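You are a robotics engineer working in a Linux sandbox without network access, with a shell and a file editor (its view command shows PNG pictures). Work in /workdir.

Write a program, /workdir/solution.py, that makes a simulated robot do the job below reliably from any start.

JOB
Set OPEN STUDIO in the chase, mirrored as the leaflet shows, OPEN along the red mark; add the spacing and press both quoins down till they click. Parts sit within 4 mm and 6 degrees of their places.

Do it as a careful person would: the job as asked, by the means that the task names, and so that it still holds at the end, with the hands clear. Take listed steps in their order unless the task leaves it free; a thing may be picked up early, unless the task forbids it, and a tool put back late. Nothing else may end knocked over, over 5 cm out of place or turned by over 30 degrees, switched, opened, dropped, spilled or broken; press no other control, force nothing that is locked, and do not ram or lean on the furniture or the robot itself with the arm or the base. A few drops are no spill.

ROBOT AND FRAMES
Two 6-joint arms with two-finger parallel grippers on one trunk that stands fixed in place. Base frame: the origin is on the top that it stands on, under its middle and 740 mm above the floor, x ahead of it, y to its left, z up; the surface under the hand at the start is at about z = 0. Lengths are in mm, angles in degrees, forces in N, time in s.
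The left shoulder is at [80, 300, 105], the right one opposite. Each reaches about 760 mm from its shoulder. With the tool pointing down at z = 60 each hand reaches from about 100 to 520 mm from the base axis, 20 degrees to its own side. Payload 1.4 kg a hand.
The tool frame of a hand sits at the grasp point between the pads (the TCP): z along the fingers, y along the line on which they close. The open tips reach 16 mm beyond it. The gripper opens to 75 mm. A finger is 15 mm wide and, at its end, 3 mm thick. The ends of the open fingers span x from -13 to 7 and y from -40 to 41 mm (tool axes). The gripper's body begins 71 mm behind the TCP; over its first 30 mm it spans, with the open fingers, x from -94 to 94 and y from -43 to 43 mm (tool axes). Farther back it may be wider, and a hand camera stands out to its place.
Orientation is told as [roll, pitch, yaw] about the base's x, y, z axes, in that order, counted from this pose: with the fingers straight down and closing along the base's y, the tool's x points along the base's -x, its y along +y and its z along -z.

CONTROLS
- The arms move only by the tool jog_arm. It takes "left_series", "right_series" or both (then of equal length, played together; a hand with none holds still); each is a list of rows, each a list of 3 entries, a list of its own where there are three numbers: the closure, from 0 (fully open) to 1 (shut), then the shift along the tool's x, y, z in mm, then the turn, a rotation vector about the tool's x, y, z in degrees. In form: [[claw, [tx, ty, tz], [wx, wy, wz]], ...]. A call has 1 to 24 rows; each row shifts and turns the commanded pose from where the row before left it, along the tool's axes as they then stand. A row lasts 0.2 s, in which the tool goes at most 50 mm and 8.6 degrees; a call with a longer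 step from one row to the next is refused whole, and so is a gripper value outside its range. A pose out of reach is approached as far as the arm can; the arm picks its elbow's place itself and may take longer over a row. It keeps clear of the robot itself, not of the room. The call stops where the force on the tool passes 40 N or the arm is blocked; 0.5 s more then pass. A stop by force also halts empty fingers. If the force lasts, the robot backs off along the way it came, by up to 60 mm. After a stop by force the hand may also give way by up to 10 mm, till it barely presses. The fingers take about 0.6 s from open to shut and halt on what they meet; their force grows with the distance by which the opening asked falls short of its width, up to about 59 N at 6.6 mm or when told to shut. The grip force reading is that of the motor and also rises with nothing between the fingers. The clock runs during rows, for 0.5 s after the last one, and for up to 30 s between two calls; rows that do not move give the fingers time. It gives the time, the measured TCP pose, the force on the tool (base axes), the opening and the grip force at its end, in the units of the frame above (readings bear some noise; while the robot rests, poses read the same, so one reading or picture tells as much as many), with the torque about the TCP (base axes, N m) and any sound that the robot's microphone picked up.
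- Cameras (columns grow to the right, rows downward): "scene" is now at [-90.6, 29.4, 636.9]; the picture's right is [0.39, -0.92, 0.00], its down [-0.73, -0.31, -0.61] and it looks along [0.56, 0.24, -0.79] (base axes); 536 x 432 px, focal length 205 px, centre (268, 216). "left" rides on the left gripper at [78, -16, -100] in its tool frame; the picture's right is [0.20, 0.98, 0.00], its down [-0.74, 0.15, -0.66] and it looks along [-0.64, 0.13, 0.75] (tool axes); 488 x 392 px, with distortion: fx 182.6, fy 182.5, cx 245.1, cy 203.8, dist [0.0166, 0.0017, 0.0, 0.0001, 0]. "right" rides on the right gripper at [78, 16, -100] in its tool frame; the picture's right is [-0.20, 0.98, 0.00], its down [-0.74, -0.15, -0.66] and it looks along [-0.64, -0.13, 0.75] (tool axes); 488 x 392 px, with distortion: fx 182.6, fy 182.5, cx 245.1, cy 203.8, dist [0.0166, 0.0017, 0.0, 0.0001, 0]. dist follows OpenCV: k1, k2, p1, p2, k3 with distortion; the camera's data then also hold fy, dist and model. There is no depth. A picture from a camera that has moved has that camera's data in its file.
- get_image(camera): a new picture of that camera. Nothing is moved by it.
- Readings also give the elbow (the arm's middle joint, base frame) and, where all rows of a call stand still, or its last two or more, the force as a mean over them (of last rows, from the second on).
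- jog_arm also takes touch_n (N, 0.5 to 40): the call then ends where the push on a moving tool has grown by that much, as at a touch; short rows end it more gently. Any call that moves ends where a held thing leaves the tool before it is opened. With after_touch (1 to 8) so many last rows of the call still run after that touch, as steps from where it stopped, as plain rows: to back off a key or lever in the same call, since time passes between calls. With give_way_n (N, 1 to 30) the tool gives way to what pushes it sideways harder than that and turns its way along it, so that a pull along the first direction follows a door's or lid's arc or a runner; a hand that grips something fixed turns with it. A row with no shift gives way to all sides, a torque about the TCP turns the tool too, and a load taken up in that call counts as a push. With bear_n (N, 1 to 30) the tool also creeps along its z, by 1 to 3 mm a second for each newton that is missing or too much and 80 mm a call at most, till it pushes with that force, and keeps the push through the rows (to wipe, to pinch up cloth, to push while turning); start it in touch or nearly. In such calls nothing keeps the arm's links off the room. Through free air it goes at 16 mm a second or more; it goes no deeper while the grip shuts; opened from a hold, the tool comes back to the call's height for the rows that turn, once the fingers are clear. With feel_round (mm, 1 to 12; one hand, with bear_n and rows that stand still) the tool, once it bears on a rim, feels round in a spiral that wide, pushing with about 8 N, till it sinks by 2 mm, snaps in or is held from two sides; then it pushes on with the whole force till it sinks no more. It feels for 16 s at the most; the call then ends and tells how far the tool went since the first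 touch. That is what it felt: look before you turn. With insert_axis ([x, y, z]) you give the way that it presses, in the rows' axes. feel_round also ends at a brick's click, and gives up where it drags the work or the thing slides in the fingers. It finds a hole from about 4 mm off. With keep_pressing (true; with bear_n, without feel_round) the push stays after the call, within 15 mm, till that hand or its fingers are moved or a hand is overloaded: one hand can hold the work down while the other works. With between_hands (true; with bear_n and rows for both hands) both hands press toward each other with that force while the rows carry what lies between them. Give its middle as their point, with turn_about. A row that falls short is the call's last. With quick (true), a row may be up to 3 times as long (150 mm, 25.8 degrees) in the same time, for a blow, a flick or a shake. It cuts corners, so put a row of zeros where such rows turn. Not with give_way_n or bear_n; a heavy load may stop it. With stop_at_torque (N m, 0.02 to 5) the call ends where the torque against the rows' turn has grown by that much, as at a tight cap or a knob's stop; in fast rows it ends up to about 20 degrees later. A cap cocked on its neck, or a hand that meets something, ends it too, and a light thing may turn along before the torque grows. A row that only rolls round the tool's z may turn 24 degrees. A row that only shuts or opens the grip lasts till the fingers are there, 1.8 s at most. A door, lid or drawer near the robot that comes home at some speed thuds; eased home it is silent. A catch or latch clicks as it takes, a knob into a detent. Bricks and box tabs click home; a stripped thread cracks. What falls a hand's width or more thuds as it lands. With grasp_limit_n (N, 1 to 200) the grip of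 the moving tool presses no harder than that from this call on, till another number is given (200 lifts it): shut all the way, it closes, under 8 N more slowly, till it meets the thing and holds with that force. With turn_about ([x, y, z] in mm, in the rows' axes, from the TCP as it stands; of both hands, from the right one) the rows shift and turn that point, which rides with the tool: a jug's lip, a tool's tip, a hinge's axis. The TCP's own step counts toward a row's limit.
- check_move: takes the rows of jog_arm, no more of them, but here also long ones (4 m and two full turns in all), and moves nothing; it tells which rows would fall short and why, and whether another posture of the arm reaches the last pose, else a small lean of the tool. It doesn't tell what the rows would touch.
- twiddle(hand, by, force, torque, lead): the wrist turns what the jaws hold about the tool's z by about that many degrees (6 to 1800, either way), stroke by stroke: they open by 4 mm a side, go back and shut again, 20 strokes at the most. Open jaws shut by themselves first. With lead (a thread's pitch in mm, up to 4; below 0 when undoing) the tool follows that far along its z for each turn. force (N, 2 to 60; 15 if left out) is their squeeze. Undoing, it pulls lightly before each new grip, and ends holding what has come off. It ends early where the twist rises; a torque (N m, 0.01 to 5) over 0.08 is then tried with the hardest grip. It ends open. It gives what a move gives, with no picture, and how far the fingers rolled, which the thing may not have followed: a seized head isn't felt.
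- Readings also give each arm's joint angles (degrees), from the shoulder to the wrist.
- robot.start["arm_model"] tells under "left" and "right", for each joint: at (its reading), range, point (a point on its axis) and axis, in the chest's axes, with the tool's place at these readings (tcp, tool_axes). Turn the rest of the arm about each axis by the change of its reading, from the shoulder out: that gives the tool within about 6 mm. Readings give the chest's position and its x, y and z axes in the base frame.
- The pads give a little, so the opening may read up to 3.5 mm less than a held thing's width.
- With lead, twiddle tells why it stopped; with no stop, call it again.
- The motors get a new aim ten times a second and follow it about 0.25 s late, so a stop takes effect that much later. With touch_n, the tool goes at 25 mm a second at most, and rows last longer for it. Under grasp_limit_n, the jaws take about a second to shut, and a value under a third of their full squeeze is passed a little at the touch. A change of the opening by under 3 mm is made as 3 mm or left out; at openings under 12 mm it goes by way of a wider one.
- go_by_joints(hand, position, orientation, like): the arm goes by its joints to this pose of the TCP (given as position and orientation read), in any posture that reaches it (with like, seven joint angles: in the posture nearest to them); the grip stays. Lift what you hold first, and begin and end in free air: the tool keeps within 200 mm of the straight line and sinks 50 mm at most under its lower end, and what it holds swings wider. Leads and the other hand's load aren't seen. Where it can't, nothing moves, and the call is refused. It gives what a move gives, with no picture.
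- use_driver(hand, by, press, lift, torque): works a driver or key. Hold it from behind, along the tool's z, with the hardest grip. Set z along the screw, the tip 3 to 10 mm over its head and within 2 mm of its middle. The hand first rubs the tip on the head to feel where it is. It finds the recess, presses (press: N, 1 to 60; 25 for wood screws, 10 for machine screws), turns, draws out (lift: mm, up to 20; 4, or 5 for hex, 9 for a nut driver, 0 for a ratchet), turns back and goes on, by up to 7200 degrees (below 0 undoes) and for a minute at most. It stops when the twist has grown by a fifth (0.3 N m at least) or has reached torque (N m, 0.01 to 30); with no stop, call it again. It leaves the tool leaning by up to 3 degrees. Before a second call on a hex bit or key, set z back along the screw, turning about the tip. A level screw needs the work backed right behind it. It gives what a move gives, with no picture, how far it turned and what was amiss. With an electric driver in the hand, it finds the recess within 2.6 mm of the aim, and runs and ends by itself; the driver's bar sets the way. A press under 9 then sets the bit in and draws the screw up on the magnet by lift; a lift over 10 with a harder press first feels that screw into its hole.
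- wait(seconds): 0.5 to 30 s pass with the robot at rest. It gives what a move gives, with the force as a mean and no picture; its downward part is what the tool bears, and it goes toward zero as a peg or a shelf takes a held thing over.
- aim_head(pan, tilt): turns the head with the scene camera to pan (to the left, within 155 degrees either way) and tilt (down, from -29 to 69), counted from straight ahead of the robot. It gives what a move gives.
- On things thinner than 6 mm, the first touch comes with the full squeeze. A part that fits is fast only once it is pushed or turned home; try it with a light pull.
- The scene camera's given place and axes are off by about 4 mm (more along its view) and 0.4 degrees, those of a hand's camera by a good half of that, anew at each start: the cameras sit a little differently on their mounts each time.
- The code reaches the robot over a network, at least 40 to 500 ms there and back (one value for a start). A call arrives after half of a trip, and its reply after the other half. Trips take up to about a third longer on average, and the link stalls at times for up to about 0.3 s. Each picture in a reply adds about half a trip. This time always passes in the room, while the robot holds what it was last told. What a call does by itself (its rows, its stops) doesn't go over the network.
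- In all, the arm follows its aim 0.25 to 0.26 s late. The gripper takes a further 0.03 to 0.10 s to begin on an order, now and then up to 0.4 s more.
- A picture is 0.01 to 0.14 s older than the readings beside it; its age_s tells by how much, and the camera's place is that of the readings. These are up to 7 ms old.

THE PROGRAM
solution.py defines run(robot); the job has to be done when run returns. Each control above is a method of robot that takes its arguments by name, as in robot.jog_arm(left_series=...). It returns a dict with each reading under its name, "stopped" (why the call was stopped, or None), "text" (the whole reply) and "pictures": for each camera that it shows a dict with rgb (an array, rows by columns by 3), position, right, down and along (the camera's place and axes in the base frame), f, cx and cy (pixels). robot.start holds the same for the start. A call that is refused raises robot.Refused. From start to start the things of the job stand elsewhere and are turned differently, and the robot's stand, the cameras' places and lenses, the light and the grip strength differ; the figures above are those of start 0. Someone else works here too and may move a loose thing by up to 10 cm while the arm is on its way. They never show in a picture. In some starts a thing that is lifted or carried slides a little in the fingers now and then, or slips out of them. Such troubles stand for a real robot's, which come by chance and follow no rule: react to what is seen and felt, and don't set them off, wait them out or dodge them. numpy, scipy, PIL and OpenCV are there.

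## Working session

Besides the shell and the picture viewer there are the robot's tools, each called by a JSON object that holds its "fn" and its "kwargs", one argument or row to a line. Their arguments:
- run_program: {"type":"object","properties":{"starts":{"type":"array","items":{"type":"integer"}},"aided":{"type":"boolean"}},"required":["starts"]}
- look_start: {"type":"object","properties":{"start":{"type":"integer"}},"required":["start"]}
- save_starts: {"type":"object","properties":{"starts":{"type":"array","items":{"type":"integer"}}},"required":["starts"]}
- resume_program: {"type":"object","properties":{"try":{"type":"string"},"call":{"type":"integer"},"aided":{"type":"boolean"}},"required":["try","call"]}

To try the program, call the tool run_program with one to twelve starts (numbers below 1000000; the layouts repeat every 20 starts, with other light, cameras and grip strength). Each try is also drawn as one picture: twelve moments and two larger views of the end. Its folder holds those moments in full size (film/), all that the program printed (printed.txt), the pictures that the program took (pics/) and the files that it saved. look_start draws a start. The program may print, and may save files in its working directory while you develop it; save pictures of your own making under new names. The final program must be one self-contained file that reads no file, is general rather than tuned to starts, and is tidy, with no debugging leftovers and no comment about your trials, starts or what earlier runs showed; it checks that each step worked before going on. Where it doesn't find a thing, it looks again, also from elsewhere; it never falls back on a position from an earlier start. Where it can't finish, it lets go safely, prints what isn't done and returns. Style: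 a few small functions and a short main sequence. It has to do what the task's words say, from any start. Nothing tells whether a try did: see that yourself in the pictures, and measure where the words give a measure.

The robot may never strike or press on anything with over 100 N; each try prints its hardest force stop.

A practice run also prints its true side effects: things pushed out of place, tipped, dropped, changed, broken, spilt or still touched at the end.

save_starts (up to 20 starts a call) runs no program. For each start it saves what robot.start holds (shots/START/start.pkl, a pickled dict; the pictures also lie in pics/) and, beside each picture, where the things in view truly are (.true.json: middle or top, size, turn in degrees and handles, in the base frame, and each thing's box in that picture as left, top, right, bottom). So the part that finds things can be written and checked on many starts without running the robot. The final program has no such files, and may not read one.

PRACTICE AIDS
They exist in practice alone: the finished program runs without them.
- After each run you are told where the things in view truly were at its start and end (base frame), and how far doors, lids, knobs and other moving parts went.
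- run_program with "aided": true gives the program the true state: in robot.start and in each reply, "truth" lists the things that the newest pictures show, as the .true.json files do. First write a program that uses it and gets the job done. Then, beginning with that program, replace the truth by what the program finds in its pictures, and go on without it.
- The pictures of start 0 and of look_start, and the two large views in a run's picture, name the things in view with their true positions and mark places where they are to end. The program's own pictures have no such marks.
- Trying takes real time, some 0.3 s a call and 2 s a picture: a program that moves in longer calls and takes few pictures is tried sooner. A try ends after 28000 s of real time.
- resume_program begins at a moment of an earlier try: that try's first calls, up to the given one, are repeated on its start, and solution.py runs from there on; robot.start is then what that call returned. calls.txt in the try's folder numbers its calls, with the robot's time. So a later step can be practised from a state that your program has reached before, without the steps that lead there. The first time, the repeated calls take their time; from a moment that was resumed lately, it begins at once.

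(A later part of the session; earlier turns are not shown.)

{"fn": "run_program", "kwargs": {
  "starts": [41,43,44,45,47,48,50,51,56,57,58,89],
  "aided": false
}}

```text
start 41: the program ran to its end; ended at 1639 s after 1335 calls; force stops 0; side effects: none; picture: runs/026_start41/film.png
truly, at the start (base frame, mm): type chase middle [308.0, 197.0, 17.0], turned 50.0 degrees; blank spacing block middle [424.0, 362.0, 18.0], turned -65.0 degrees; letter o block middle [349.0, 39.0, 21.0], turned -149.0 degrees; letter p block middle [634.0, 295.0, 21.0], turned -118.0 degrees; letter e block middle [275.0, 480.0, 12.0], turned -65.0 degrees; letter n block middle [185.0, -87.0, 21.0], turned -135.0 degrees; blank spacing block middle [319.0, 426.0, 9.0], turned -62.0 degrees; letter s block middle [520.0, 484.0, 18.0], turned -61.0 degrees; letter t block middle [308.0, -24.0, 21.0], turned -124.0 degrees; letter u block middle [486.0, 318.0, 21.0], turned 24.0 degrees; letter d block middle [474.0, 409.0, 21.0], turned 38.0 degrees; letter i block middle [477.0, 252.0, 21.0], turned -166.0 degrees; letter o block middle [402.0, 434.0, 17.0], turned -2.0 degrees; pale wooden reglet middle [209.0, 17.0, 18.0], turned -135.0 degrees; blue furniture bar middle [180.0, 47.0, 18.0], turned -135.0 degrees; long quoin middle [149.0, 77.0, 20.0], turned -135.0 degrees
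truly, at the end (base frame, mm): type chase middle [309.0, 197.0, 17.0], turned 50.0 degrees; blank spacing block middle [238.0, 183.0, 22.0], turned 50.0 degrees; letter o block middle [306.0, 265.0, 25.0], turned 50.0 degrees; letter p block middle [288.0, 243.0, 25.0], turned 50.0 degrees; letter e block middle [272.0, 223.0, 25.0], turned 50.0 degrees; letter n block middle [254.0, 202.0, 25.0], turned 50.0 degrees; blank spacing block middle [322.0, 284.0, 22.0], turned 50.0 degrees; letter s block middle [362.0, 246.0, 25.0], turned -130.0 degrees; letter t block middle [346.0, 227.0, 25.0], turned 50.0 degrees; letter u block middle [329.0, 206.0, 25.0], turned 50.0 degrees; letter d block middle [310.0, 184.0, 25.0], turned 50.0 degrees; letter i block middle [297.0, 168.0, 25.0], turned 50.0 degrees; letter o block middle [284.0, 151.0, 25.0], turned -130.0 degrees; pale wooden reglet middle [301.0, 215.0, 22.0], turned 50.0 degrees; blue furniture bar middle [344.0, 178.0, 22.0], turned 50.0 degrees; long quoin middle [358.0, 166.0, 24.0], turned 50.0 degrees
The forme is set and locked.

start 43: the program ran to its end; ended at 1539 s after 1407 calls; force stops 0; side effects: none; picture: runs/026_start43/film.png
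truly, at the start (base frame, mm): type chase middle [323.0, 240.0, 17.0], turned 136.0 degrees; blank spacing block middle [460.0, 419.0, 18.0], turned -112.0 degrees; letter o block middle [560.0, 211.0, 21.0], turned 20.0 degrees; letter p block middle [636.0, 291.0, 21.0], turned -43.0 degrees; letter e block middle [493.0, 589.0, 12.0], turned -141.0 degrees; letter n block middle [270.0, -124.0, 17.0], turned -32.0 degrees; blank spacing block middle [486.0, 478.0, 18.0], turned -22.0 degrees; letter s block middle [397.0, 361.0, 21.0], turned -159.0 degrees; letter t block middle [341.0, -33.0, 21.0], turned -20.0 degrees; letter u block middle [618.0, 408.0, 15.0], turned -93.0 degrees; letter d block middle [533.0, 400.0, 21.0], turned -135.0 degrees; letter i block middle [493.0, 276.0, 21.0], turned -8.0 degrees; letter o block middle [567.0, 450.0, 16.0], turned -156.0 degrees; pale wooden reglet middle [209.0, 17.0, 18.0], turned -135.0 degrees; blue furniture bar middle [180.0, 47.0, 18.0], turned -135.0 degrees; long quoin middle [149.0, 77.0, 20.0], turned -135.0 degrees
truly, at the end (base frame, mm): type chase middle [323.0, 240.0, 17.0], turned 136.0 degrees; blank spacing block middle [238.0, 260.0, 22.0], turned 136.0 degrees; letter o block middle [255.0, 243.0, 25.0], turned -44.0 degrees; letter p block middle [276.0, 223.0, 25.0], turned 136.0 degrees; letter e block middle [294.0, 205.0, 25.0], turned 136.0 degrees; letter n block middle [314.0, 186.0, 25.0], turned -44.0 degrees; blank spacing block middle [332.0, 168.0, 22.0], turned -44.0 degrees; letter s block middle [278.0, 297.0, 25.0], turned 136.0 degrees; letter t block middle [296.0, 280.0, 25.0], turned 136.0 degrees; letter u block middle [316.0, 261.0, 25.0], turned 136.0 degrees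; letter d block middle [336.0, 241.0, 25.0], turned 136.0 degrees; letter i block middle [351.0, 226.0, 25.0], turned -44.0 degrees; letter o block middle [367.0, 211.0, 25.0], turned 136.0 degrees; pale wooden reglet middle [304.0, 233.0, 22.0], turned -44.0 degrees; blue furniture bar middle [345.0, 274.0, 22.0], turned -44.0 degrees; long quoin middle [357.0, 287.0, 24.0], turned -44.0 degrees
The forme is set and locked.

start 44: the program ran to its end; ended at 2225 s after 1580 calls; force stops 0; side effects: none; picture: runs/026_start44/film.png
truly, at the start (base frame, mm): type chase middle [301.0, 210.0, 17.0], turned 149.0 degrees; blank spacing block middle [554.0, 433.0, 18.0], turned -56.0 degrees; letter o block middle [378.0, 5.0, 21.0], turned 130.0 degrees; letter p block middle [458.0, 285.0, 21.0], turned -115.0 degrees; letter e block middle [484.0, 357.0, 21.0], turned 49.0 degrees; letter n block middle [248.0, -99.0, 21.0], turned -173.0 degrees; blank spacing block middle [343.0, 457.0, 9.0], turned -174.0 degrees; letter s block middle [401.0, 354.0, 21.0], turned -179.0 degrees; letter t block middle [458.0, 96.0, 21.0], turned -16.0 degrees; letter u block middle [540.0, 302.0, 21.0], turned -135.0 degrees; letter d block middle [494.0, 483.0, 21.0], turned 79.0 degrees; letter i block middle [636.0, 316.0, 21.0], turned 3.0 degrees; letter o block middle [484.0, 578.0, 12.0], turned 47.0 degrees; pale wooden reglet middle [213.0, 13.0, 18.0], turned -135.0 degrees; blue furniture bar middle [183.0, 43.0, 18.0], turned -135.0 degrees; long quoin middle [152.0, 73.0, 20.0], turned -135.0 degrees
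truly, at the end (base frame, mm): type chase middle [301.0, 210.0, 17.0], turned 149.0 degrees; blank spacing block middle [326.0, 142.0, 22.0], turned -31.0 degrees; letter o block middle [234.0, 197.0, 25.0], turned 149.0 degrees; letter p block middle [259.0, 182.0, 25.0], turned 149.0 degrees; letter e block middle [281.0, 169.0, 25.0], turned 149.0 degrees; letter n block middle [304.0, 155.0, 25.0], turned 149.0 degrees; blank spacing block middle [213.0, 209.0, 22.0], turned 149.0 degrees; letter s block middle [244.0, 255.0, 25.0], turned 149.0 degrees; letter t block middle [266.0, 242.0, 25.0], turned 149.0 degrees; letter u block middle [289.0, 228.0, 25.0], turned 149.0 degrees; letter d block middle [314.0, 213.0, 25.0], turned 149.0 degrees; letter i block middle [331.0, 203.0, 25.0], turned -31.0 degrees; letter o block middle [350.0, 191.0, 25.0], turned -31.0 degrees; pale wooden reglet middle [284.0, 199.0, 22.0], turned -31.0 degrees; blue furniture bar middle [314.0, 248.0, 22.0], turned -31.0 degrees; long quoin middle [323.0, 263.0, 24.0], turned -31.0 degrees
The forme is set and locked.

start 45: the program ran to its end; ended at 1737 s after 1303 calls; force stops 0; side effects: none; picture: runs/026_start45/film.png
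truly, at the start (base frame, mm): type chase middle [332.0, 205.0, 17.0], turned -135.0 degrees; blank spacing block middle [487.0, 354.0, 18.0], turned -135.0 degrees; letter o block middle [453.0, 108.0, 21.0], turned -3.0 degrees; letter p block middle [632.0, 374.0, 16.0], turned -135.0 degrees; letter e block middle [390.0, 359.0, 21.0], turned -135.0 degrees; letter n block middle [231.0, -108.0, 21.0], turned 15.0 degrees; blank spacing block middle [246.0, 496.0, 9.0], turned 45.0 degrees; letter s block middle [525.0, 488.0, 17.0], turned -172.0 degrees; letter t block middle [353.0, 30.0, 21.0], turned 57.0 degrees; letter u block middle [500.0, 279.0, 21.0], turned 178.0 degrees; letter d block middle [533.0, 400.0, 21.0], turned -135.0 degrees; letter i block middle [607.0, 301.0, 21.0], turned -16.0 degrees; letter o block middle [422.0, 415.0, 21.0], turned -40.0 degrees; pale wooden reglet middle [209.0, 17.0, 18.0], turned -135.0 degrees; blue furniture bar middle [180.0, 47.0, 18.0], turned -135.0 degrees; long quoin middle [149.0, 77.0, 20.0], turned -135.0 degrees
truly, at the end (base frame, mm): type chase middle [333.0, 205.0, 17.0], turned -135.0 degrees; blank spacing block middle [405.0, 212.0, 22.0], turned -135.0 degrees; letter o block middle [362.0, 248.0, 25.0], turned 45.0 degrees; letter p block middle [349.0, 157.0, 25.0], turned -135.0 degrees; letter e block middle [367.0, 175.0, 25.0], turned -135.0 degrees; letter n block middle [387.0, 195.0, 25.0], turned -135.0 degrees; blank spacing block middle [312.0, 120.0, 22.0], turned 45.0 degrees; letter s block middle [275.0, 161.0, 25.0], turned -135.0 degrees; letter t block middle [293.0, 179.0, 25.0], turned -135.0 degrees; letter u block middle [312.0, 198.0, 25.0], turned -135.0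 degrees; letter d block middle [333.0, 218.0, 25.0], turned -135.0 degrees; letter i block middle [347.0, 232.0, 25.0], turned 45.0 degrees; letter o block middle [329.0, 137.0, 25.0], turned -135.0 degrees; pale wooden reglet middle [339.0, 186.0, 22.0], turned 45.0 degrees; blue furniture bar middle [299.0, 226.0, 22.0], turned 45.0 degrees; long quoin middle [287.0, 240.0, 24.0], turned 45.0 degrees
Setback: the fingers missed the E
The forme is set and locked.

start 47: the program ran to its end; ended at 1642 s after 1279 calls; force stops 0; side effects: none; picture: runs/026_start47/film.png
truly, at the start (base frame, mm): type chase middle [332.0, 205.0, 17.0], turned -135.0 degrees; blank spacing block middle [487.0, 354.0, 18.0], turned -135.0 degrees; letter o block middle [441.0, 99.0, 21.0], turned 89.0 degrees; letter p block middle [511.0, 303.0, 21.0], turned -36.0 degrees; letter e block middle [355.0, 451.0, 12.0], turned 49.0 degrees; letter n block middle [237.0, -59.0, 21.0], turned -70.0 degrees; blank spacing block middle [510.0, 550.0, 9.0], turned -143.0 degrees; letter s block middle [381.0, 347.0, 21.0], turned -125.0 degrees; letter t block middle [383.0, 39.0, 21.0], turned 165.0 degrees; letter u block middle [655.0, 318.0, 21.0], turned -74.0 degrees; letter d block middle [533.0, 400.0, 21.0], turned -135.0 degrees; letter i block middle [492.0, 257.0, 21.0], turned -135.0 degrees; letter o block middle [453.0, 402.0, 21.0], turned -33.0 degrees; pale wooden reglet middle [209.0, 17.0, 18.0], turned -135.0 degrees; blue furniture bar middle [180.0, 47.0, 18.0], turned -135.0 degrees; long quoin middle [149.0, 77.0, 20.0], turned -135.0 degrees
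truly, at the end (base frame, mm): type chase middle [334.0, 204.0, 17.0], turned -135.0 degrees; blank spacing block middle [313.0, 119.0, 22.0], turned 45.0 degrees; letter o block middle [330.0, 136.0, 25.0], turned -135.0 degrees; letter p block middle [350.0, 156.0, 25.0], turned -135.0 degrees; letter e block middle [368.0, 175.0, 25.0], turned -135.0 degrees; letter n block middle [388.0, 194.0, 25.0], turned 45.0 degrees; blank spacing block middle [406.0, 212.0, 22.0], turned -135.0 degrees; letter s block middle [276.0, 160.0, 25.0], turned -135.0 degrees; letter t block middle [294.0, 178.0, 25.0], turned -135.0 degrees; letter u block middle [313.0, 197.0, 25.0], turned -135.0 degrees; letter d block middle [334.0, 217.0, 25.0], turned -135.0 degrees; letter i block middle [348.0, 232.0, 25.0], turned -135.0 degrees; letter o block middle [363.0, 247.0, 25.0], turned 45.0 degrees; pale wooden reglet middle [341.0, 185.0, 22.0], turned 45.0 degrees; blue furniture bar middle [301.0, 226.0, 22.0], turned 45.0 degrees; long quoin middle [287.0, 239.0, 24.0], turned 45.0 degrees
Setback: no clear way
Setback: the fingers missed the blank
Setback: the long quoin does not click
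The forme is set and locked.

start 48: the program ran to its end; ended at 2005 s after 1446 calls; force stops 0; side effects: none; picture: runs/026_start48/film.png
truly, at the start (base frame, mm): type chase middle [332.0, 205.0, 17.0], turned -135.0 degrees; blank spacing block middle [477.0, 348.0, 18.0], turned -19.0 degrees; letter o block middle [409.0, 45.0, 21.0], turned -121.0 degrees; letter p block middle [484.0, 238.0, 21.0], turned -147.0 degrees; letter e block middle [388.0, 434.0, 12.0], turned 64.0 degrees; letter n block middle [190.0, -133.0, 17.0], turned -69.0 degrees; blank spacing block middle [384.0, 347.0, 18.0], turned 33.0 degrees; letter s block middle [349.0, 465.0, 12.0], turned -37.0 degrees; letter t block middle [323.0, 28.0, 21.0], turned 77.0 degrees; letter u block middle [579.0, 370.0, 21.0], turned -13.0 degrees; letter d block middle [525.0, 407.0, 21.0], turned 29.0 degrees; letter i block middle [649.0, 297.0, 21.0], turned -165.0 degrees; letter o block middle [525.0, 583.0, 12.0], turned -2.0 degrees; pale wooden reglet middle [229.0, -30.0, 18.0], turned 97.0 degrees; blue furniture bar middle [180.0, 47.0, 18.0], turned -135.0 degrees; long quoin middle [149.0, 77.0, 20.0], turned -135.0 degrees
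truly, at the end (base frame, mm): type chase middle [333.0, 204.0, 17.0], turned -135.0 degrees; blank spacing block middle [404.0, 212.0, 22.0], turned 45.0 degrees; letter o block middle [329.0, 137.0, 25.0], turned 45.0 degrees; letter p block middle [349.0, 157.0, 25.0], turned -135.0 degrees; letter e block middle [367.0, 175.0, 25.0], turned -135.0 degrees; letter n block middle [386.0, 194.0, 25.0], turned 45.0 degrees; blank spacing block middle [311.0, 119.0, 22.0], turned -135.0 degrees; letter s block middle [275.0, 160.0, 25.0], turned 45.0 degrees; letter t block middle [293.0, 178.0, 25.0], turned -135.0 degrees; letter u block middle [312.0, 197.0, 25.0], turned -135.0 degrees; letter d block middle [332.0, 218.0, 25.0], turned -135.0 degrees; letter i block middle [346.0, 232.0, 25.0], turned -135.0 degrees; letter o block middle [361.0, 248.0, 25.0], turned 45.0 degrees; pale wooden reglet middle [339.0, 186.0, 22.0], turned -135.0 degrees; blue furniture bar middle [299.0, 226.0, 22.0], turned 45.0 degrees; long quoin middle [286.0, 239.0, 24.0], turned 45.0 degrees
Setback: the T is not where it was
Setback: the I is not where it was put
The forme is set and locked.

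start 50: the program ran to its end; ended at 1593 s after 1119 calls; force stops 0; side effects: none; picture: runs/026_start50/film.png
truly, at the start (base frame, mm): type chase middle [332.0, 205.0, 17.0], turned -135.0 degrees; blank spacing block middle [519.0, 390.0, 18.0], turned -1.0 degrees; letter o block middle [351.0, -4.0, 21.0], turned -135.0 degrees; letter p block middle [521.0, 289.0, 21.0], turned 82.0 degrees; letter e block middle [458.0, 603.0, 12.0], turned -162.0 degrees; letter n block middle [216.0, -115.0, 21.0], turned -147.0 degrees; blank spacing block middle [482.0, 451.0, 18.0], turned -135.0 degrees; letter s block middle [441.0, 308.0, 21.0], turned -135.0 degrees; letter t block middle [283.0, -25.0, 21.0], turned 170.0 degrees; letter u block middle [623.0, 291.0, 21.0], turned 41.0 degrees; letter d block middle [565.0, 442.0, 18.0], turned -90.0 degrees; letter i block middle [669.0, 330.0, 19.0], turned 120.0 degrees; letter o block middle [292.0, 470.0, 12.0], turned 62.0 degrees; pale wooden reglet middle [209.0, 17.0, 18.0], turned -135.0 degrees; blue furniture bar middle [180.0, 47.0, 18.0], turned -135.0 degrees; long quoin middle [149.0, 77.0, 20.0], turned -135.0 degrees
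truly, at the end (base frame, mm): type chase middle [332.0, 205.0, 17.0], turned -135.0 degrees; blank spacing block middle [405.0, 213.0, 22.0], turned 45.0 degrees; letter o block middle [362.0, 248.0, 25.0], turned -135.0 degrees; letter p block middle [349.0, 157.0, 25.0], turned -135.0 degrees; letter e block middle [367.0, 175.0, 25.0], turned -135.0 degrees; letter n block middle [386.0, 195.0, 25.0], turned -135.0 degrees; blank spacing block middle [311.0, 120.0, 22.0], turned -135.0 degrees; letter s block middle [275.0, 160.0, 25.0], turned 45.0 degrees; letter t block middle [293.0, 179.0, 25.0], turned -135.0 degrees; letter u block middle [312.0, 198.0, 25.0], turned -135.0 degrees; letter d block middle [332.0, 218.0, 25.0], turned -135.0 degrees; letter i block middle [346.0, 232.0, 25.0], turned 45.0 degrees; letter o block middle [328.0, 137.0, 25.0], turned 45.0 degrees; pale wooden reglet middle [339.0, 186.0, 22.0], turned 45.0 degrees; blue furniture bar middle [299.0, 226.0, 22.0], turned 45.0 degrees; long quoin middle [286.0, 240.0, 24.0], turned 45.0 degrees
The forme is set and locked.

start 51: the program ran to its end; ended at 1750 s after 1379 calls; force stops 0; side effects: none; picture: runs/026_start51/film.png
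truly, at the start (base frame, mm): type chase middle [327.0, 233.0, 17.0], turned -132.0 degrees; blank spacing block middle [488.0, 458.0, 18.0], turned 59.0 degrees; letter o block middle [529.0, 142.0, 17.0], turned -47.0 degrees; letter p block middle [645.0, 298.0, 21.0], turned 20.0 degrees; letter e block middle [390.0, 359.0, 21.0], turned -135.0 degrees; letter n block middle [188.0, -122.0, 17.0], turned -140.0 degrees; blank spacing block middle [357.0, 456.0, 9.0], turned -96.0 degrees; letter s block middle [441.0, 308.0, 21.0], turned -135.0 degrees; letter t block middle [364.0, 36.0, 21.0], turned -138.0 degrees; letter u block middle [528.0, 325.0, 21.0], turned -88.0 degrees; letter d block middle [491.0, 381.0, 21.0], turned -31.0 degrees; letter i block middle [638.0, 384.0, 7.0], turned 58.0 degrees; letter o block middle [549.0, 536.0, 12.0], turned -43.0 degrees; pale wooden reglet middle [208.0, -28.0, 18.0], turned -47.0 degrees; blue furniture bar middle [236.0, 130.0, 18.0], turned 136.0 degrees; long quoin middle [149.0, 77.0, 20.0], turned -135.0 degrees
truly, at the end (base frame, mm): type chase middle [327.0, 232.0, 17.0], turned -132.0 degrees; blank spacing block middle [398.0, 244.0, 22.0], turned 48.0 degrees; letter o block middle [354.0, 276.0, 25.0], turned 48.0 degrees; letter p block middle [346.0, 185.0, 25.0], turned -132.0 degrees; letter e block middle [363.0, 204.0, 25.0], turned -132.0 degrees; letter n block middle [381.0, 225.0, 25.0], turned 48.0 degrees; blank spacing block middle [310.0, 146.0, 22.0], turned -132.0 degrees; letter s block middle [272.0, 185.0, 25.0], turned 48.0 degrees; letter t block middle [289.0, 204.0, 25.0], turned -132.0 degrees; letter u block middle [307.0, 224.0, 25.0], turned -132.0 degrees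; letter d block middle [326.0, 245.0, 25.0], turned -132.0 degrees; letter i block middle [340.0, 260.0, 25.0], turned 48.0 degrees; letter o block middle [327.0, 164.0, 25.0], turned 48.0 degrees; pale wooden reglet middle [335.0, 214.0, 22.0], turned 48.0 degrees; blue furniture bar middle [293.0, 252.0, 22.0], turned -132.0 degrees; long quoin middle [279.0, 264.0, 24.0], turned 48.0 degrees
Setback: the fingers missed the long quoin
The forme is set and locked.

start 56: the program ran to its end; ended at 1832 s after 1520 calls; force stops 0; side effects: none; picture: runs/026_start56/film.png
truly, at the start (base frame, mm): type chase middle [306.0, 260.0, 17.0], turned 125.0 degrees; blank spacing block middle [459.0, 375.0, 18.0], turned 6.0 degrees; letter o block middle [418.0, 132.0, 21.0], turned 108.0 degrees; letter p block middle [629.0, 391.0, 16.0], turned 70.0 degrees; letter e block middle [500.0, 414.0, 21.0], turned 33.0 degrees; letter n block middle [260.0, -50.0, 21.0], turned -122.0 degrees; blank spacing block middle [540.0, 465.0, 15.0], turned -169.0 degrees; letter s block middle [441.0, 308.0, 21.0], turned -135.0 degrees; letter t block middle [363.0, 48.0, 21.0], turned -180.0 degrees; letter u block middle [564.0, 325.0, 21.0], turned 11.0 degrees; letter d block middle [341.0, 468.0, 12.0], turned -3.0 degrees; letter i block middle [492.0, 257.0, 21.0], turned -135.0 degrees; letter o block middle [401.0, 431.0, 16.0], turned 126.0 degrees; pale wooden reglet middle [163.0, -52.0, 18.0], turned -118.0 degrees; blue furniture bar middle [180.0, 47.0, 18.0], turned -135.0 degrees; long quoin middle [149.0, 77.0, 20.0], turned -135.0 degrees
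truly, at the end (base frame, mm): type chase middle [306.0, 260.0, 17.0], turned 125.0 degrees; blank spacing block middle [226.0, 297.0, 22.0], turned -55.0 degrees; letter o block middle [343.0, 223.0, 25.0], turned 125.0 degrees; letter p block middle [256.0, 253.0, 25.0], turned 125.0 degrees; letter e block middle [270.0, 232.0, 25.0], turned 125.0 degrees; letter n block middle [286.0, 209.0, 25.0], turned -55.0 degrees; blank spacing block middle [300.0, 188.0, 22.0], turned 125.0 degrees; letter s block middle [273.0, 325.0, 25.0], turned 125.0 degrees; letter t block middle [287.0, 304.0, 25.0], turned 125.0 degrees; letter u block middle [303.0, 281.0, 25.0], turned 125.0 degrees; letter d block middle [319.0, 258.0, 25.0], turned 125.0 degrees; letter i block middle [331.0, 241.0, 25.0], turned 125.0 degrees; letter o block middle [240.0, 276.0, 25.0], turned -55.0 degrees; pale wooden reglet middle [286.0, 257.0, 22.0], turned -55.0 degrees; blue furniture bar middle [333.0, 289.0, 22.0], turned -55.0 degrees; long quoin middle [348.0, 300.0, 24.0], turned -55.0 degrees
Setback: the P is not where it was put
Setback: the blue bar is not where it was
The forme is set and locked.

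start 57: the program ran to its end; ended at 1700 s after 1571 calls; force stops 0; side effects: none; picture: runs/026_start57/film.png
truly, at the start (base frame, mm): type chase middle [315.0, 240.0, 17.0], turned 157.0 degrees; letter o block middle [433.0, 67.0, 21.0], turned -46.0 degrees; letter p block middle [649.0, 255.0, 17.0], turned 26.0 degrees; letter e block middle [286.0, 453.0, 12.0], turned -121.0 degrees; letter n block middle [231.0, -102.0, 21.0], turned -12.0 degrees; blank spacing block middle [559.0, 507.0, 9.0], turned -136.0 degrees; letter s block middle [441.0, 308.0, 21.0], turned -135.0 degrees; letter t block middle [300.0, -20.0, 21.0], turned -119.0 degrees; letter u block middle [678.0, 311.0, 21.0], turned 32.0 degrees; letter d block middle [486.0, 443.0, 21.0], turned 76.0 degrees; letter i block middle [509.0, 277.0, 21.0], turned -172.0 degrees; letter o block middle [436.0, 405.0, 21.0], turned -135.0 degrees; pale wooden reglet middle [150.0, -88.0, 16.0], turned 45.0 degrees; blue furniture bar middle [192.0, 165.0, 18.0], turned 131.0 degrees; long quoin middle [149.0, 77.0, 20.0], turned -135.0 degrees; short quoin middle [124.0, 129.0, 17.0], turned 114.0 degrees
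truly, at the end (base frame, mm): type chase middle [315.0, 240.0, 17.0], turned 157.0 degrees; blank spacing block middle [229.0, 228.0, 22.0], turned 157.0 degrees; letter o block middle [368.0, 229.0, 25.0], turned -23.0 degrees; letter p block middle [278.0, 207.0, 25.0], turned 157.0 degrees; letter e block middle [302.0, 197.0, 25.0], turned 157.0 degrees; letter n block middle [327.0, 186.0, 25.0], turned -23.0 degrees; blank spacing block middle [351.0, 177.0, 22.0], turned 157.0 degrees; letter s block middle [253.0, 277.0, 25.0], turned 158.0 degrees; letter t block middle [276.0, 267.0, 25.0], turned 157.0 degrees; letter u block middle [302.0, 257.0, 25.0], turned 158.0 degrees; letter d block middle [328.0, 245.0, 25.0], turned 157.0 degrees; letter i block middle [347.0, 237.0, 25.0], turned 158.0 degrees; letter o block middle [251.0, 218.0, 25.0], turned 157.0 degrees; pale wooden reglet middle [301.0, 227.0, 22.0], turned 157.0 degrees; blue furniture bar middle [323.0, 280.0, 22.0], turned 158.0 degrees; long quoin middle [330.0, 297.0, 24.0], turned -23.0 degrees
Setback: the fingers missed the P
The forme is set and locked.

start 58: the program ran to its end; ended at 1650 s after 1276 calls; force stops 0; side effects: none; picture: runs/026_start58/film.png
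truly, at the start (base frame, mm): type chase middle [332.0, 205.0, 17.0], turned -135.0 degrees; blank spacing block middle [487.0, 354.0, 18.0], turned -135.0 degrees; letter o block middle [359.0, 73.0, 21.0], turned -30.0 degrees; letter p block middle [628.0, 379.0, 18.0], turned 83.0 degrees; letter e block middle [391.0, 337.0, 21.0], turned -38.0 degrees; letter n block middle [244.0, -53.0, 21.0], turned -109.0 degrees; blank spacing block middle [495.0, 429.0, 18.0], turned -163.0 degrees; letter s block middle [441.0, 308.0, 21.0], turned -135.0 degrees; letter t block middle [441.0, 84.0, 21.0], turned 118.0 degrees; letter u block middle [579.0, 320.0, 21.0], turned -44.0 degrees; letter d block middle [508.0, 499.0, 18.0], turned 79.0 degrees; letter i block middle [646.0, 308.0, 21.0], turned 87.0 degrees; letter o block middle [358.0, 471.0, 12.0], turned 86.0 degrees; pale wooden reglet middle [227.0, -164.0, 9.0], turned -11.0 degrees; blue furniture bar middle [180.0, 47.0, 18.0], turned -135.0 degrees; long quoin middle [149.0, 77.0, 20.0], turned -135.0 degrees
truly, at the end (base frame, mm): type chase middle [332.0, 204.0, 17.0], turned -135.0 degrees; blank spacing block middle [311.0, 119.0, 22.0], turned -135.0 degrees; letter o block middle [361.0, 248.0, 25.0], turned 45.0 degrees; letter p block middle [349.0, 157.0, 25.0], turned -135.0 degrees; letter e block middle [367.0, 175.0, 25.0], turned -135.0 degrees; letter n block middle [386.0, 195.0, 25.0], turned 45.0 degrees; blank spacing block middle [404.0, 213.0, 22.0], turned -135.0 degrees; letter s block middle [275.0, 160.0, 25.0], turned -135.0 degrees; letter t block middle [292.0, 178.0, 25.0], turned -135.0 degrees; letter u block middle [312.0, 197.0, 25.0], turned -135.0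 degrees; letter d block middle [332.0, 218.0, 25.0], turned -135.0 degrees; letter i block middle [346.0, 232.0, 25.0], turned -135.0 degrees; letter o block middle [329.0, 137.0, 25.0], turned 45.0 degrees; pale wooden reglet middle [339.0, 186.0, 22.0], turned 45.0 degrees; blue furniture bar middle [298.0, 226.0, 22.0], turned 45.0 degrees; long quoin middle [286.0, 239.0, 24.0], turned 45.0 degrees
Setback: the U is not where it was put
The forme is set and locked.

start 89: the program ran to its end; ended at 2748 s after 2152 calls; force stops 0; side effects: none; picture: runs/026_start89/film.png
truly, at the start (base frame, mm): type chase middle [272.0, 274.0, 17.0], turned 47.0 degrees; blank spacing block middle [358.0, 432.0, 9.0], turned 170.0 degrees; letter o block middle [410.0, 47.0, 21.0], turned 158.0 degrees; letter p block middle [564.0, 355.0, 21.0], turned 78.0 degrees; letter e block middle [390.0, 359.0, 21.0], turned -135.0 degrees; letter n block middle [187.0, -128.0, 17.0], turned 4.0 degrees; blank spacing block middle [465.0, 355.0, 18.0], turned -6.0 degrees; letter s block middle [516.0, 404.0, 21.0], turned -20.0 degrees; letter t block middle [299.0, -54.0, 21.0], turned 133.0 degrees; letter u block middle [523.0, 306.0, 21.0], turned -85.0 degrees; letter d block middle [464.0, 455.0, 21.0], turned -169.0 degrees; letter i block middle [601.0, 281.0, 21.0], turned 97.0 degrees; letter o block middle [436.0, 405.0, 21.0], turned -135.0 degrees; pale wooden reglet middle [151.0, -48.0, 18.0], turned 34.0 degrees; blue furniture bar middle [180.0, 47.0, 18.0], turned -135.0 degrees; long quoin middle [149.0, 77.0, 20.0], turned -135.0 degrees
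truly, at the end (base frame, mm): type chase middle [271.0, 275.0, 17.0], turned 47.0 degrees; blank spacing block middle [289.0, 361.0, 22.0], turned -133.0 degrees; letter o block middle [244.0, 231.0, 25.0], turned -132.0 degrees; letter p block middle [253.0, 322.0, 25.0], turned 47.0 degrees; letter e block middle [236.0, 303.0, 25.0], turned 47.0 degrees; letter n block middle [217.0, 283.0, 25.0], turned 47.0 degrees; blank spacing block middle [200.0, 265.0, 22.0], turned 47.0 degrees; letter s block middle [327.0, 322.0, 25.0], turned 47.0 degrees; letter t block middle [310.0, 303.0, 25.0], turned 47.0 degrees; letter u block middle [291.0, 283.0, 25.0], turned 47.0 degrees; letter d block middle [272.0, 262.0, 25.0], turned 47.0 degrees; letter i block middle [258.0, 247.0, 25.0], turned 48.0 degrees; letter o block middle [272.0, 343.0, 25.0], turned -133.0 degrees; pale wooden reglet middle [264.0, 294.0, 22.0], turned -133.0 degrees; blue furniture bar middle [306.0, 255.0, 22.0], turned -133.0 degrees; long quoin middle [154.0, 60.0, 20.0], turned -140.0 degrees
Setback: the fingers missed the N
Setback: the chase is not where it was
Setback: the chase is not where it was
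Setback: the chase is not where it was
Setback: the chase is not where it was
Setback: the chase is not where it was
Setback: the chase is not where it was
Setback: the chase is not where it was
Setback: the chase is not where it was
Not done: the long quoin is not in its place; the short quoin is not in its place
```

```bash
cd /workdir; ls runs/026_start89 runs/026_start89/film; ls runs/026_start89/pics | wc -l; cat runs/026_start89/printed.txt; cat src/s6.py
```

```text
runs/026_start89:
calls.txt
film
film.png
pics
printed.txt
solution.py

runs/026_start89/film:
00_0s.png
01_46s.png
02_132s.png
03_268s.png
04_410s.png
05_634s.png
06_869s.png
07_1071s.png
08_1318s.png
09_1810s.png
10_2235s.png
11_2748s.png
474
Setback: the fingers missed the N
Setback: the chase is not where it was
Setback: the chase is not where it was
Setback: the chase is not where it was
Setback: the chase is not where it was
Setback: the chase is not where it was
Setback: the chase is not where it was
Setback: the chase is not where it was
Setback: the chase is not where it was
Not done: the long quoin is not in its place; the short quoin is not in its place


# ---------------------------------------------------------------- taking stock

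def recalibrate(arm, bench, views):
    """Calibrates the arm on the board, the chase and the letters that stand flat; views[0] is the scene camera's."""
    letters = [part for part in bench.loose if sure(part) and part.flat]
    things = [bench.chase, bench.board, *letters]
    for thing, sigma in zip(things, [(20, 20, 1.5, 2, 2, 5), (20, 20, .05, .02, .02, 3)] + [(5, 5, .1, .2, .2, 3)] * len(letters)):
        thing.rest, thing.sigma = thing.T, sigma
    for scales in (3, 2, 2, 1.5, 1, 1), (1.5, 1, 1):
        arm.calibration = calibrate(arm.calibration, arm.mount, views, things, bench.scene(), scales)


def find_feet(arm, bench):
    """Finds the furniture, calibrates the arm on it and takes stock for the first time."""
    arm.follow(np.linspace(arm.q, arm.calibration.joints(polar(95, 260, 140)), 40), 40)
    overview = View(arm.robot.get_image(camera="scene")["pictures"]["scene"])
    overview.given = overview.T
    board = bench.board = find_board(overview)
    chase = bench.chase = find_chase(overview, board, board.T, 300, 180)
    bench.leaflet, bench.heap = find_leaflet(overview, board), find_heaps(overview)
    x, y, _ = chase.place - SHOULDER
    views = []
    for turn, out, z, roll in [(25, 0, 130, -70), (10, -40, 150, 0), (0, 40, 115, 0), (-10, -30, 125, 20), (-25, 0, 130, 70)]:
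        travel(arm, bench, polar(np.degrees(np.arctan2(y, x)) + turn, np.clip(np.hypot(x, y), 250, 320) + out, z, roll))
        views.append(arm.look())
    arm.mount = finger_mount(views, arm.mount, arm.opening)
    for view in views:
        tool = arm.calibration.pose(view.q)
        view.T = tool @ arm.mount
        swing_onto(view, [chase, board], bench.scene(), tool)
        align(view, [chase, board], bench.scene(), (10, 10, 10, 3, 3, 3), (6, 5, 4, 4, 3, 3, 2, 2, 2))
    for more in (False, True):
        views += survey(arm, bench, 0) if more else []
        recalibrate(arm, bench, [overview] + views)
        bench.leaflet, bench.heap = find_leaflet(overview, board), find_heaps(overview)
    fit(bench.leaflet, [overview] + views, [board, TABLE], (20, 20, 3, 3, .1, 4), scales=(12, 12, 8, 8, 6, 4, 3, 2, 2))
    take_stock(arm, bench, views)
    recalibrate(arm, bench, [overview] + views)


def survey(arm, bench, attempt):
    """Pictures of the board, the table around it and where a part was last lost; each attempt takes them from elsewhere."""
    views, (du, dv) = [], [(0, 0), (80, -50), (-60, 20)][attempt % 3]
    for row, v in enumerate((90, -60, -210)):
        for u in (-330, -165, 0, 165, 330)[::1 - 2 * (row % 2)]:
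            target = carry(bench.board.T, (u + du, v + dv, 10))
            if norm(target - SHOULDER) > 170 and norm(target) > 130:
                views += look_at(arm, bench, target, 220)
    for place, side in itertools.product(bench.letdowns[-1:], (-.4, .4)):
        views += look_at(arm, bench, place, 230, spin(Z, 60 * attempt)[:3, X] * side)
    return views


def study(arm, bench, part, views, kinds):
    """Adds close views of a part from both sides, and decides anew which of the kinds it is and how it rests."""
    length = part.T[:3, X if part.kind in BARS else Y]
    side = .8 * (np.cross(length, (0, 0, 1)) if abs(length[Z]) < .7 else part.T[:3, Z])
    bench.loose.append(part)
    close = [view for sign in (1, -1) for view in look_at(arm, bench, part.place, 130 + part.shape.radius, sign * side)]
    bench.loose.remove(part)
    if not close:
        return None
    views += close
    options = [identify(kinds, part.place, views, bench)]
    for model in part, options[0]:
        fresh = [option for option in lookalikes(model, kinds) if model is part or not overlap(model, part)]
        options += [refit(option, best_views(model, views), bench) for option in fresh]
    part = likeliest(options, views, bench)
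    return part if part.score > .5 and not any(overlap(part, other) for other in bench.scene()[:-3]) else None


def still_there(part, views, bench):
    """Whether the views show a part at or near its known place, which they then correct."""
    views, (axes, least) = best_views(part, views), (np.eye(4), .52) if part in bench.loose else (bench.chase.T, .45)
    seen = fit_along(part, views, bench.scene(), (4, 4, .2, .3, .3, 4), axes)
    # A blank shows little outline, so its colour has a say.
    if part.kind == "blank":
        least += stain(seen, views) - .12
    there = seen.score > least and seen.expected > 10 and norm(seen.place - part.place) < 10
    if there:
        part.T, part.score = seen.T, seen.score
    return there


def glances(arm, bench, place, views):
    """The views at hand, then new ones of a place, from above and from two sides."""
    sides = np.zeros(3), *bench.chase.T[:3, :2].T * -.5
    return filter(None, itertools.chain([views], (look_at(arm, bench, place, 170, side) for side in sides)))


def confirm(arm, bench, part, views):
    """Whether a loose part is still there; if not, it is forgotten."""
    if not any(still_there(part, some, bench) for some in glances(arm, bench, part.place, views)):
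        bench.forget(part)
    return part in bench.loose


def rocked(bench):
    """The chase's other way to rest if half of it overhangs the board: tipped down to the table, or level again."""
    edges = bench.board.T @ spin(Z, np.arange(0, 360, 90)) @ shift(bench.board.shape.half[[X, Y, X, Y]], 0, BOARD_TOP / 2)
    edge = max(edges, key=lambda edge: between(edge, bench.chase.T)[X, 3])
    chase = bench.chase.at(between(edge, bench.chase.T))
    tilt = np.degrees(np.arcsin(chase.T[X, Z]))
    if tilt > 3:
        yield edge @ spin(Y, -tilt) @ chase.T
    elif chase.place[X] > -18:
        yield edge @ spin(Y, np.degrees(np.arcsin(BOARD_TOP / corners(chase)[:, X].max())) - tilt) @ chase.T


def sight_chase(bench, views, *held):
    """Whether the views show the chase; they then correct its place. Where a held part hides some of it, the set parts help."""
    seen = [bench.chase.at(T) for T in (bench.chase.T, *rocked(bench))]
    for chase in seen:
        forme = [part.at(chase.T @ between(bench.chase.T, part.T)) for part in bench.forme.values()]
        fit(chase, best_views(bench.chase, views), [*held, *bench.loose, *forme, chase, bench.board], (4, 4, .06, .03, .03, 3),
            riders=forme if held else ())
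    chase = max(seen, key=lambda chase: chase.score + .03 * (chase is seen[0]))
    if chase.score > .4:
        bench.move_chase(chase.T)
    return chase.score > .4


def seek_chase(bench, views):
    """Finds the chase after it has been moved."""
    before, found = bench.chase.T, [find_chase(view, bench.board, bench.chase.T, 130, 42) for view in best_views(bench.chase, views)]
    bench.move_chase(max(found, key=lambda chase: chase.expected * (chase.score - .4)).T)
    if not sight_chase(bench, views):
        bench.move_chase(before)
        raise Trouble("the chase is missing")


def inspect(arm, bench, numbers, views=()):
    """Measures set parts, in new views if need be; those that are not nearly home are forgotten and given back."""
    found = False
    for views in glances(arm, bench, np.mean([bench.forme[n].place for n in numbers], 0), views):
        if sight_chase(bench, views):
            found = True
            numbers = [n for n in numbers if not (still_there(bench.forme[n], views, bench) and bench.nearly_home(n, bench.forme[n]))]
        if not numbers:
            break
    if not found:
        raise Trouble("the chase is not where it was")
    return [bench.forme.pop(n) for n in numbers]


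def take_stock(arm, bench, views):
    """Forgets the parts that are no longer where they were, and finds those that are missing."""
    for view in views:
        view.hide(bench.leaflet)
    if not sight_chase(bench, views):
        seek_chase(bench, views)
    for part in list(bench.loose):
        confirm(arm, bench, part, views)
    if bench.forme:
        inspect(arm, bench, list(bench.forme))
    weak = []
    for part in find_parts(views, bench) if bench.missing() else []:
        kinds = [kind for kind in bench.missing() if (kind in BARS) == (part.kind in BARS)]
        if not (sure(part) and part.kind in kinds):
            part = kinds and study(arm, bench, part, views, sorted({name for kind in kinds for name in namesakes(kind)}))
        if part:
            (bench.add if bench.trust(part) > .66 else weak.append)(part)
    for part in sorted(weak, key=bench.trust, reverse=True):
        if set(namesakes(part.kind)) & set(bench.missing()) and not any(overlap(part, other) for other in bench.scene()[:-3]):
            bench.add(part)
    # A part that is hemmed in by later ones and shows nowhere else can only be in its place.
    for number in range(max(bench.forme, default=0)):
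        if number not in bench.forme and FORME[number][0] in bench.missing():
            bench.forme[number] = Thing(FORME[number][0], bench.chase.T @ home(number))
```

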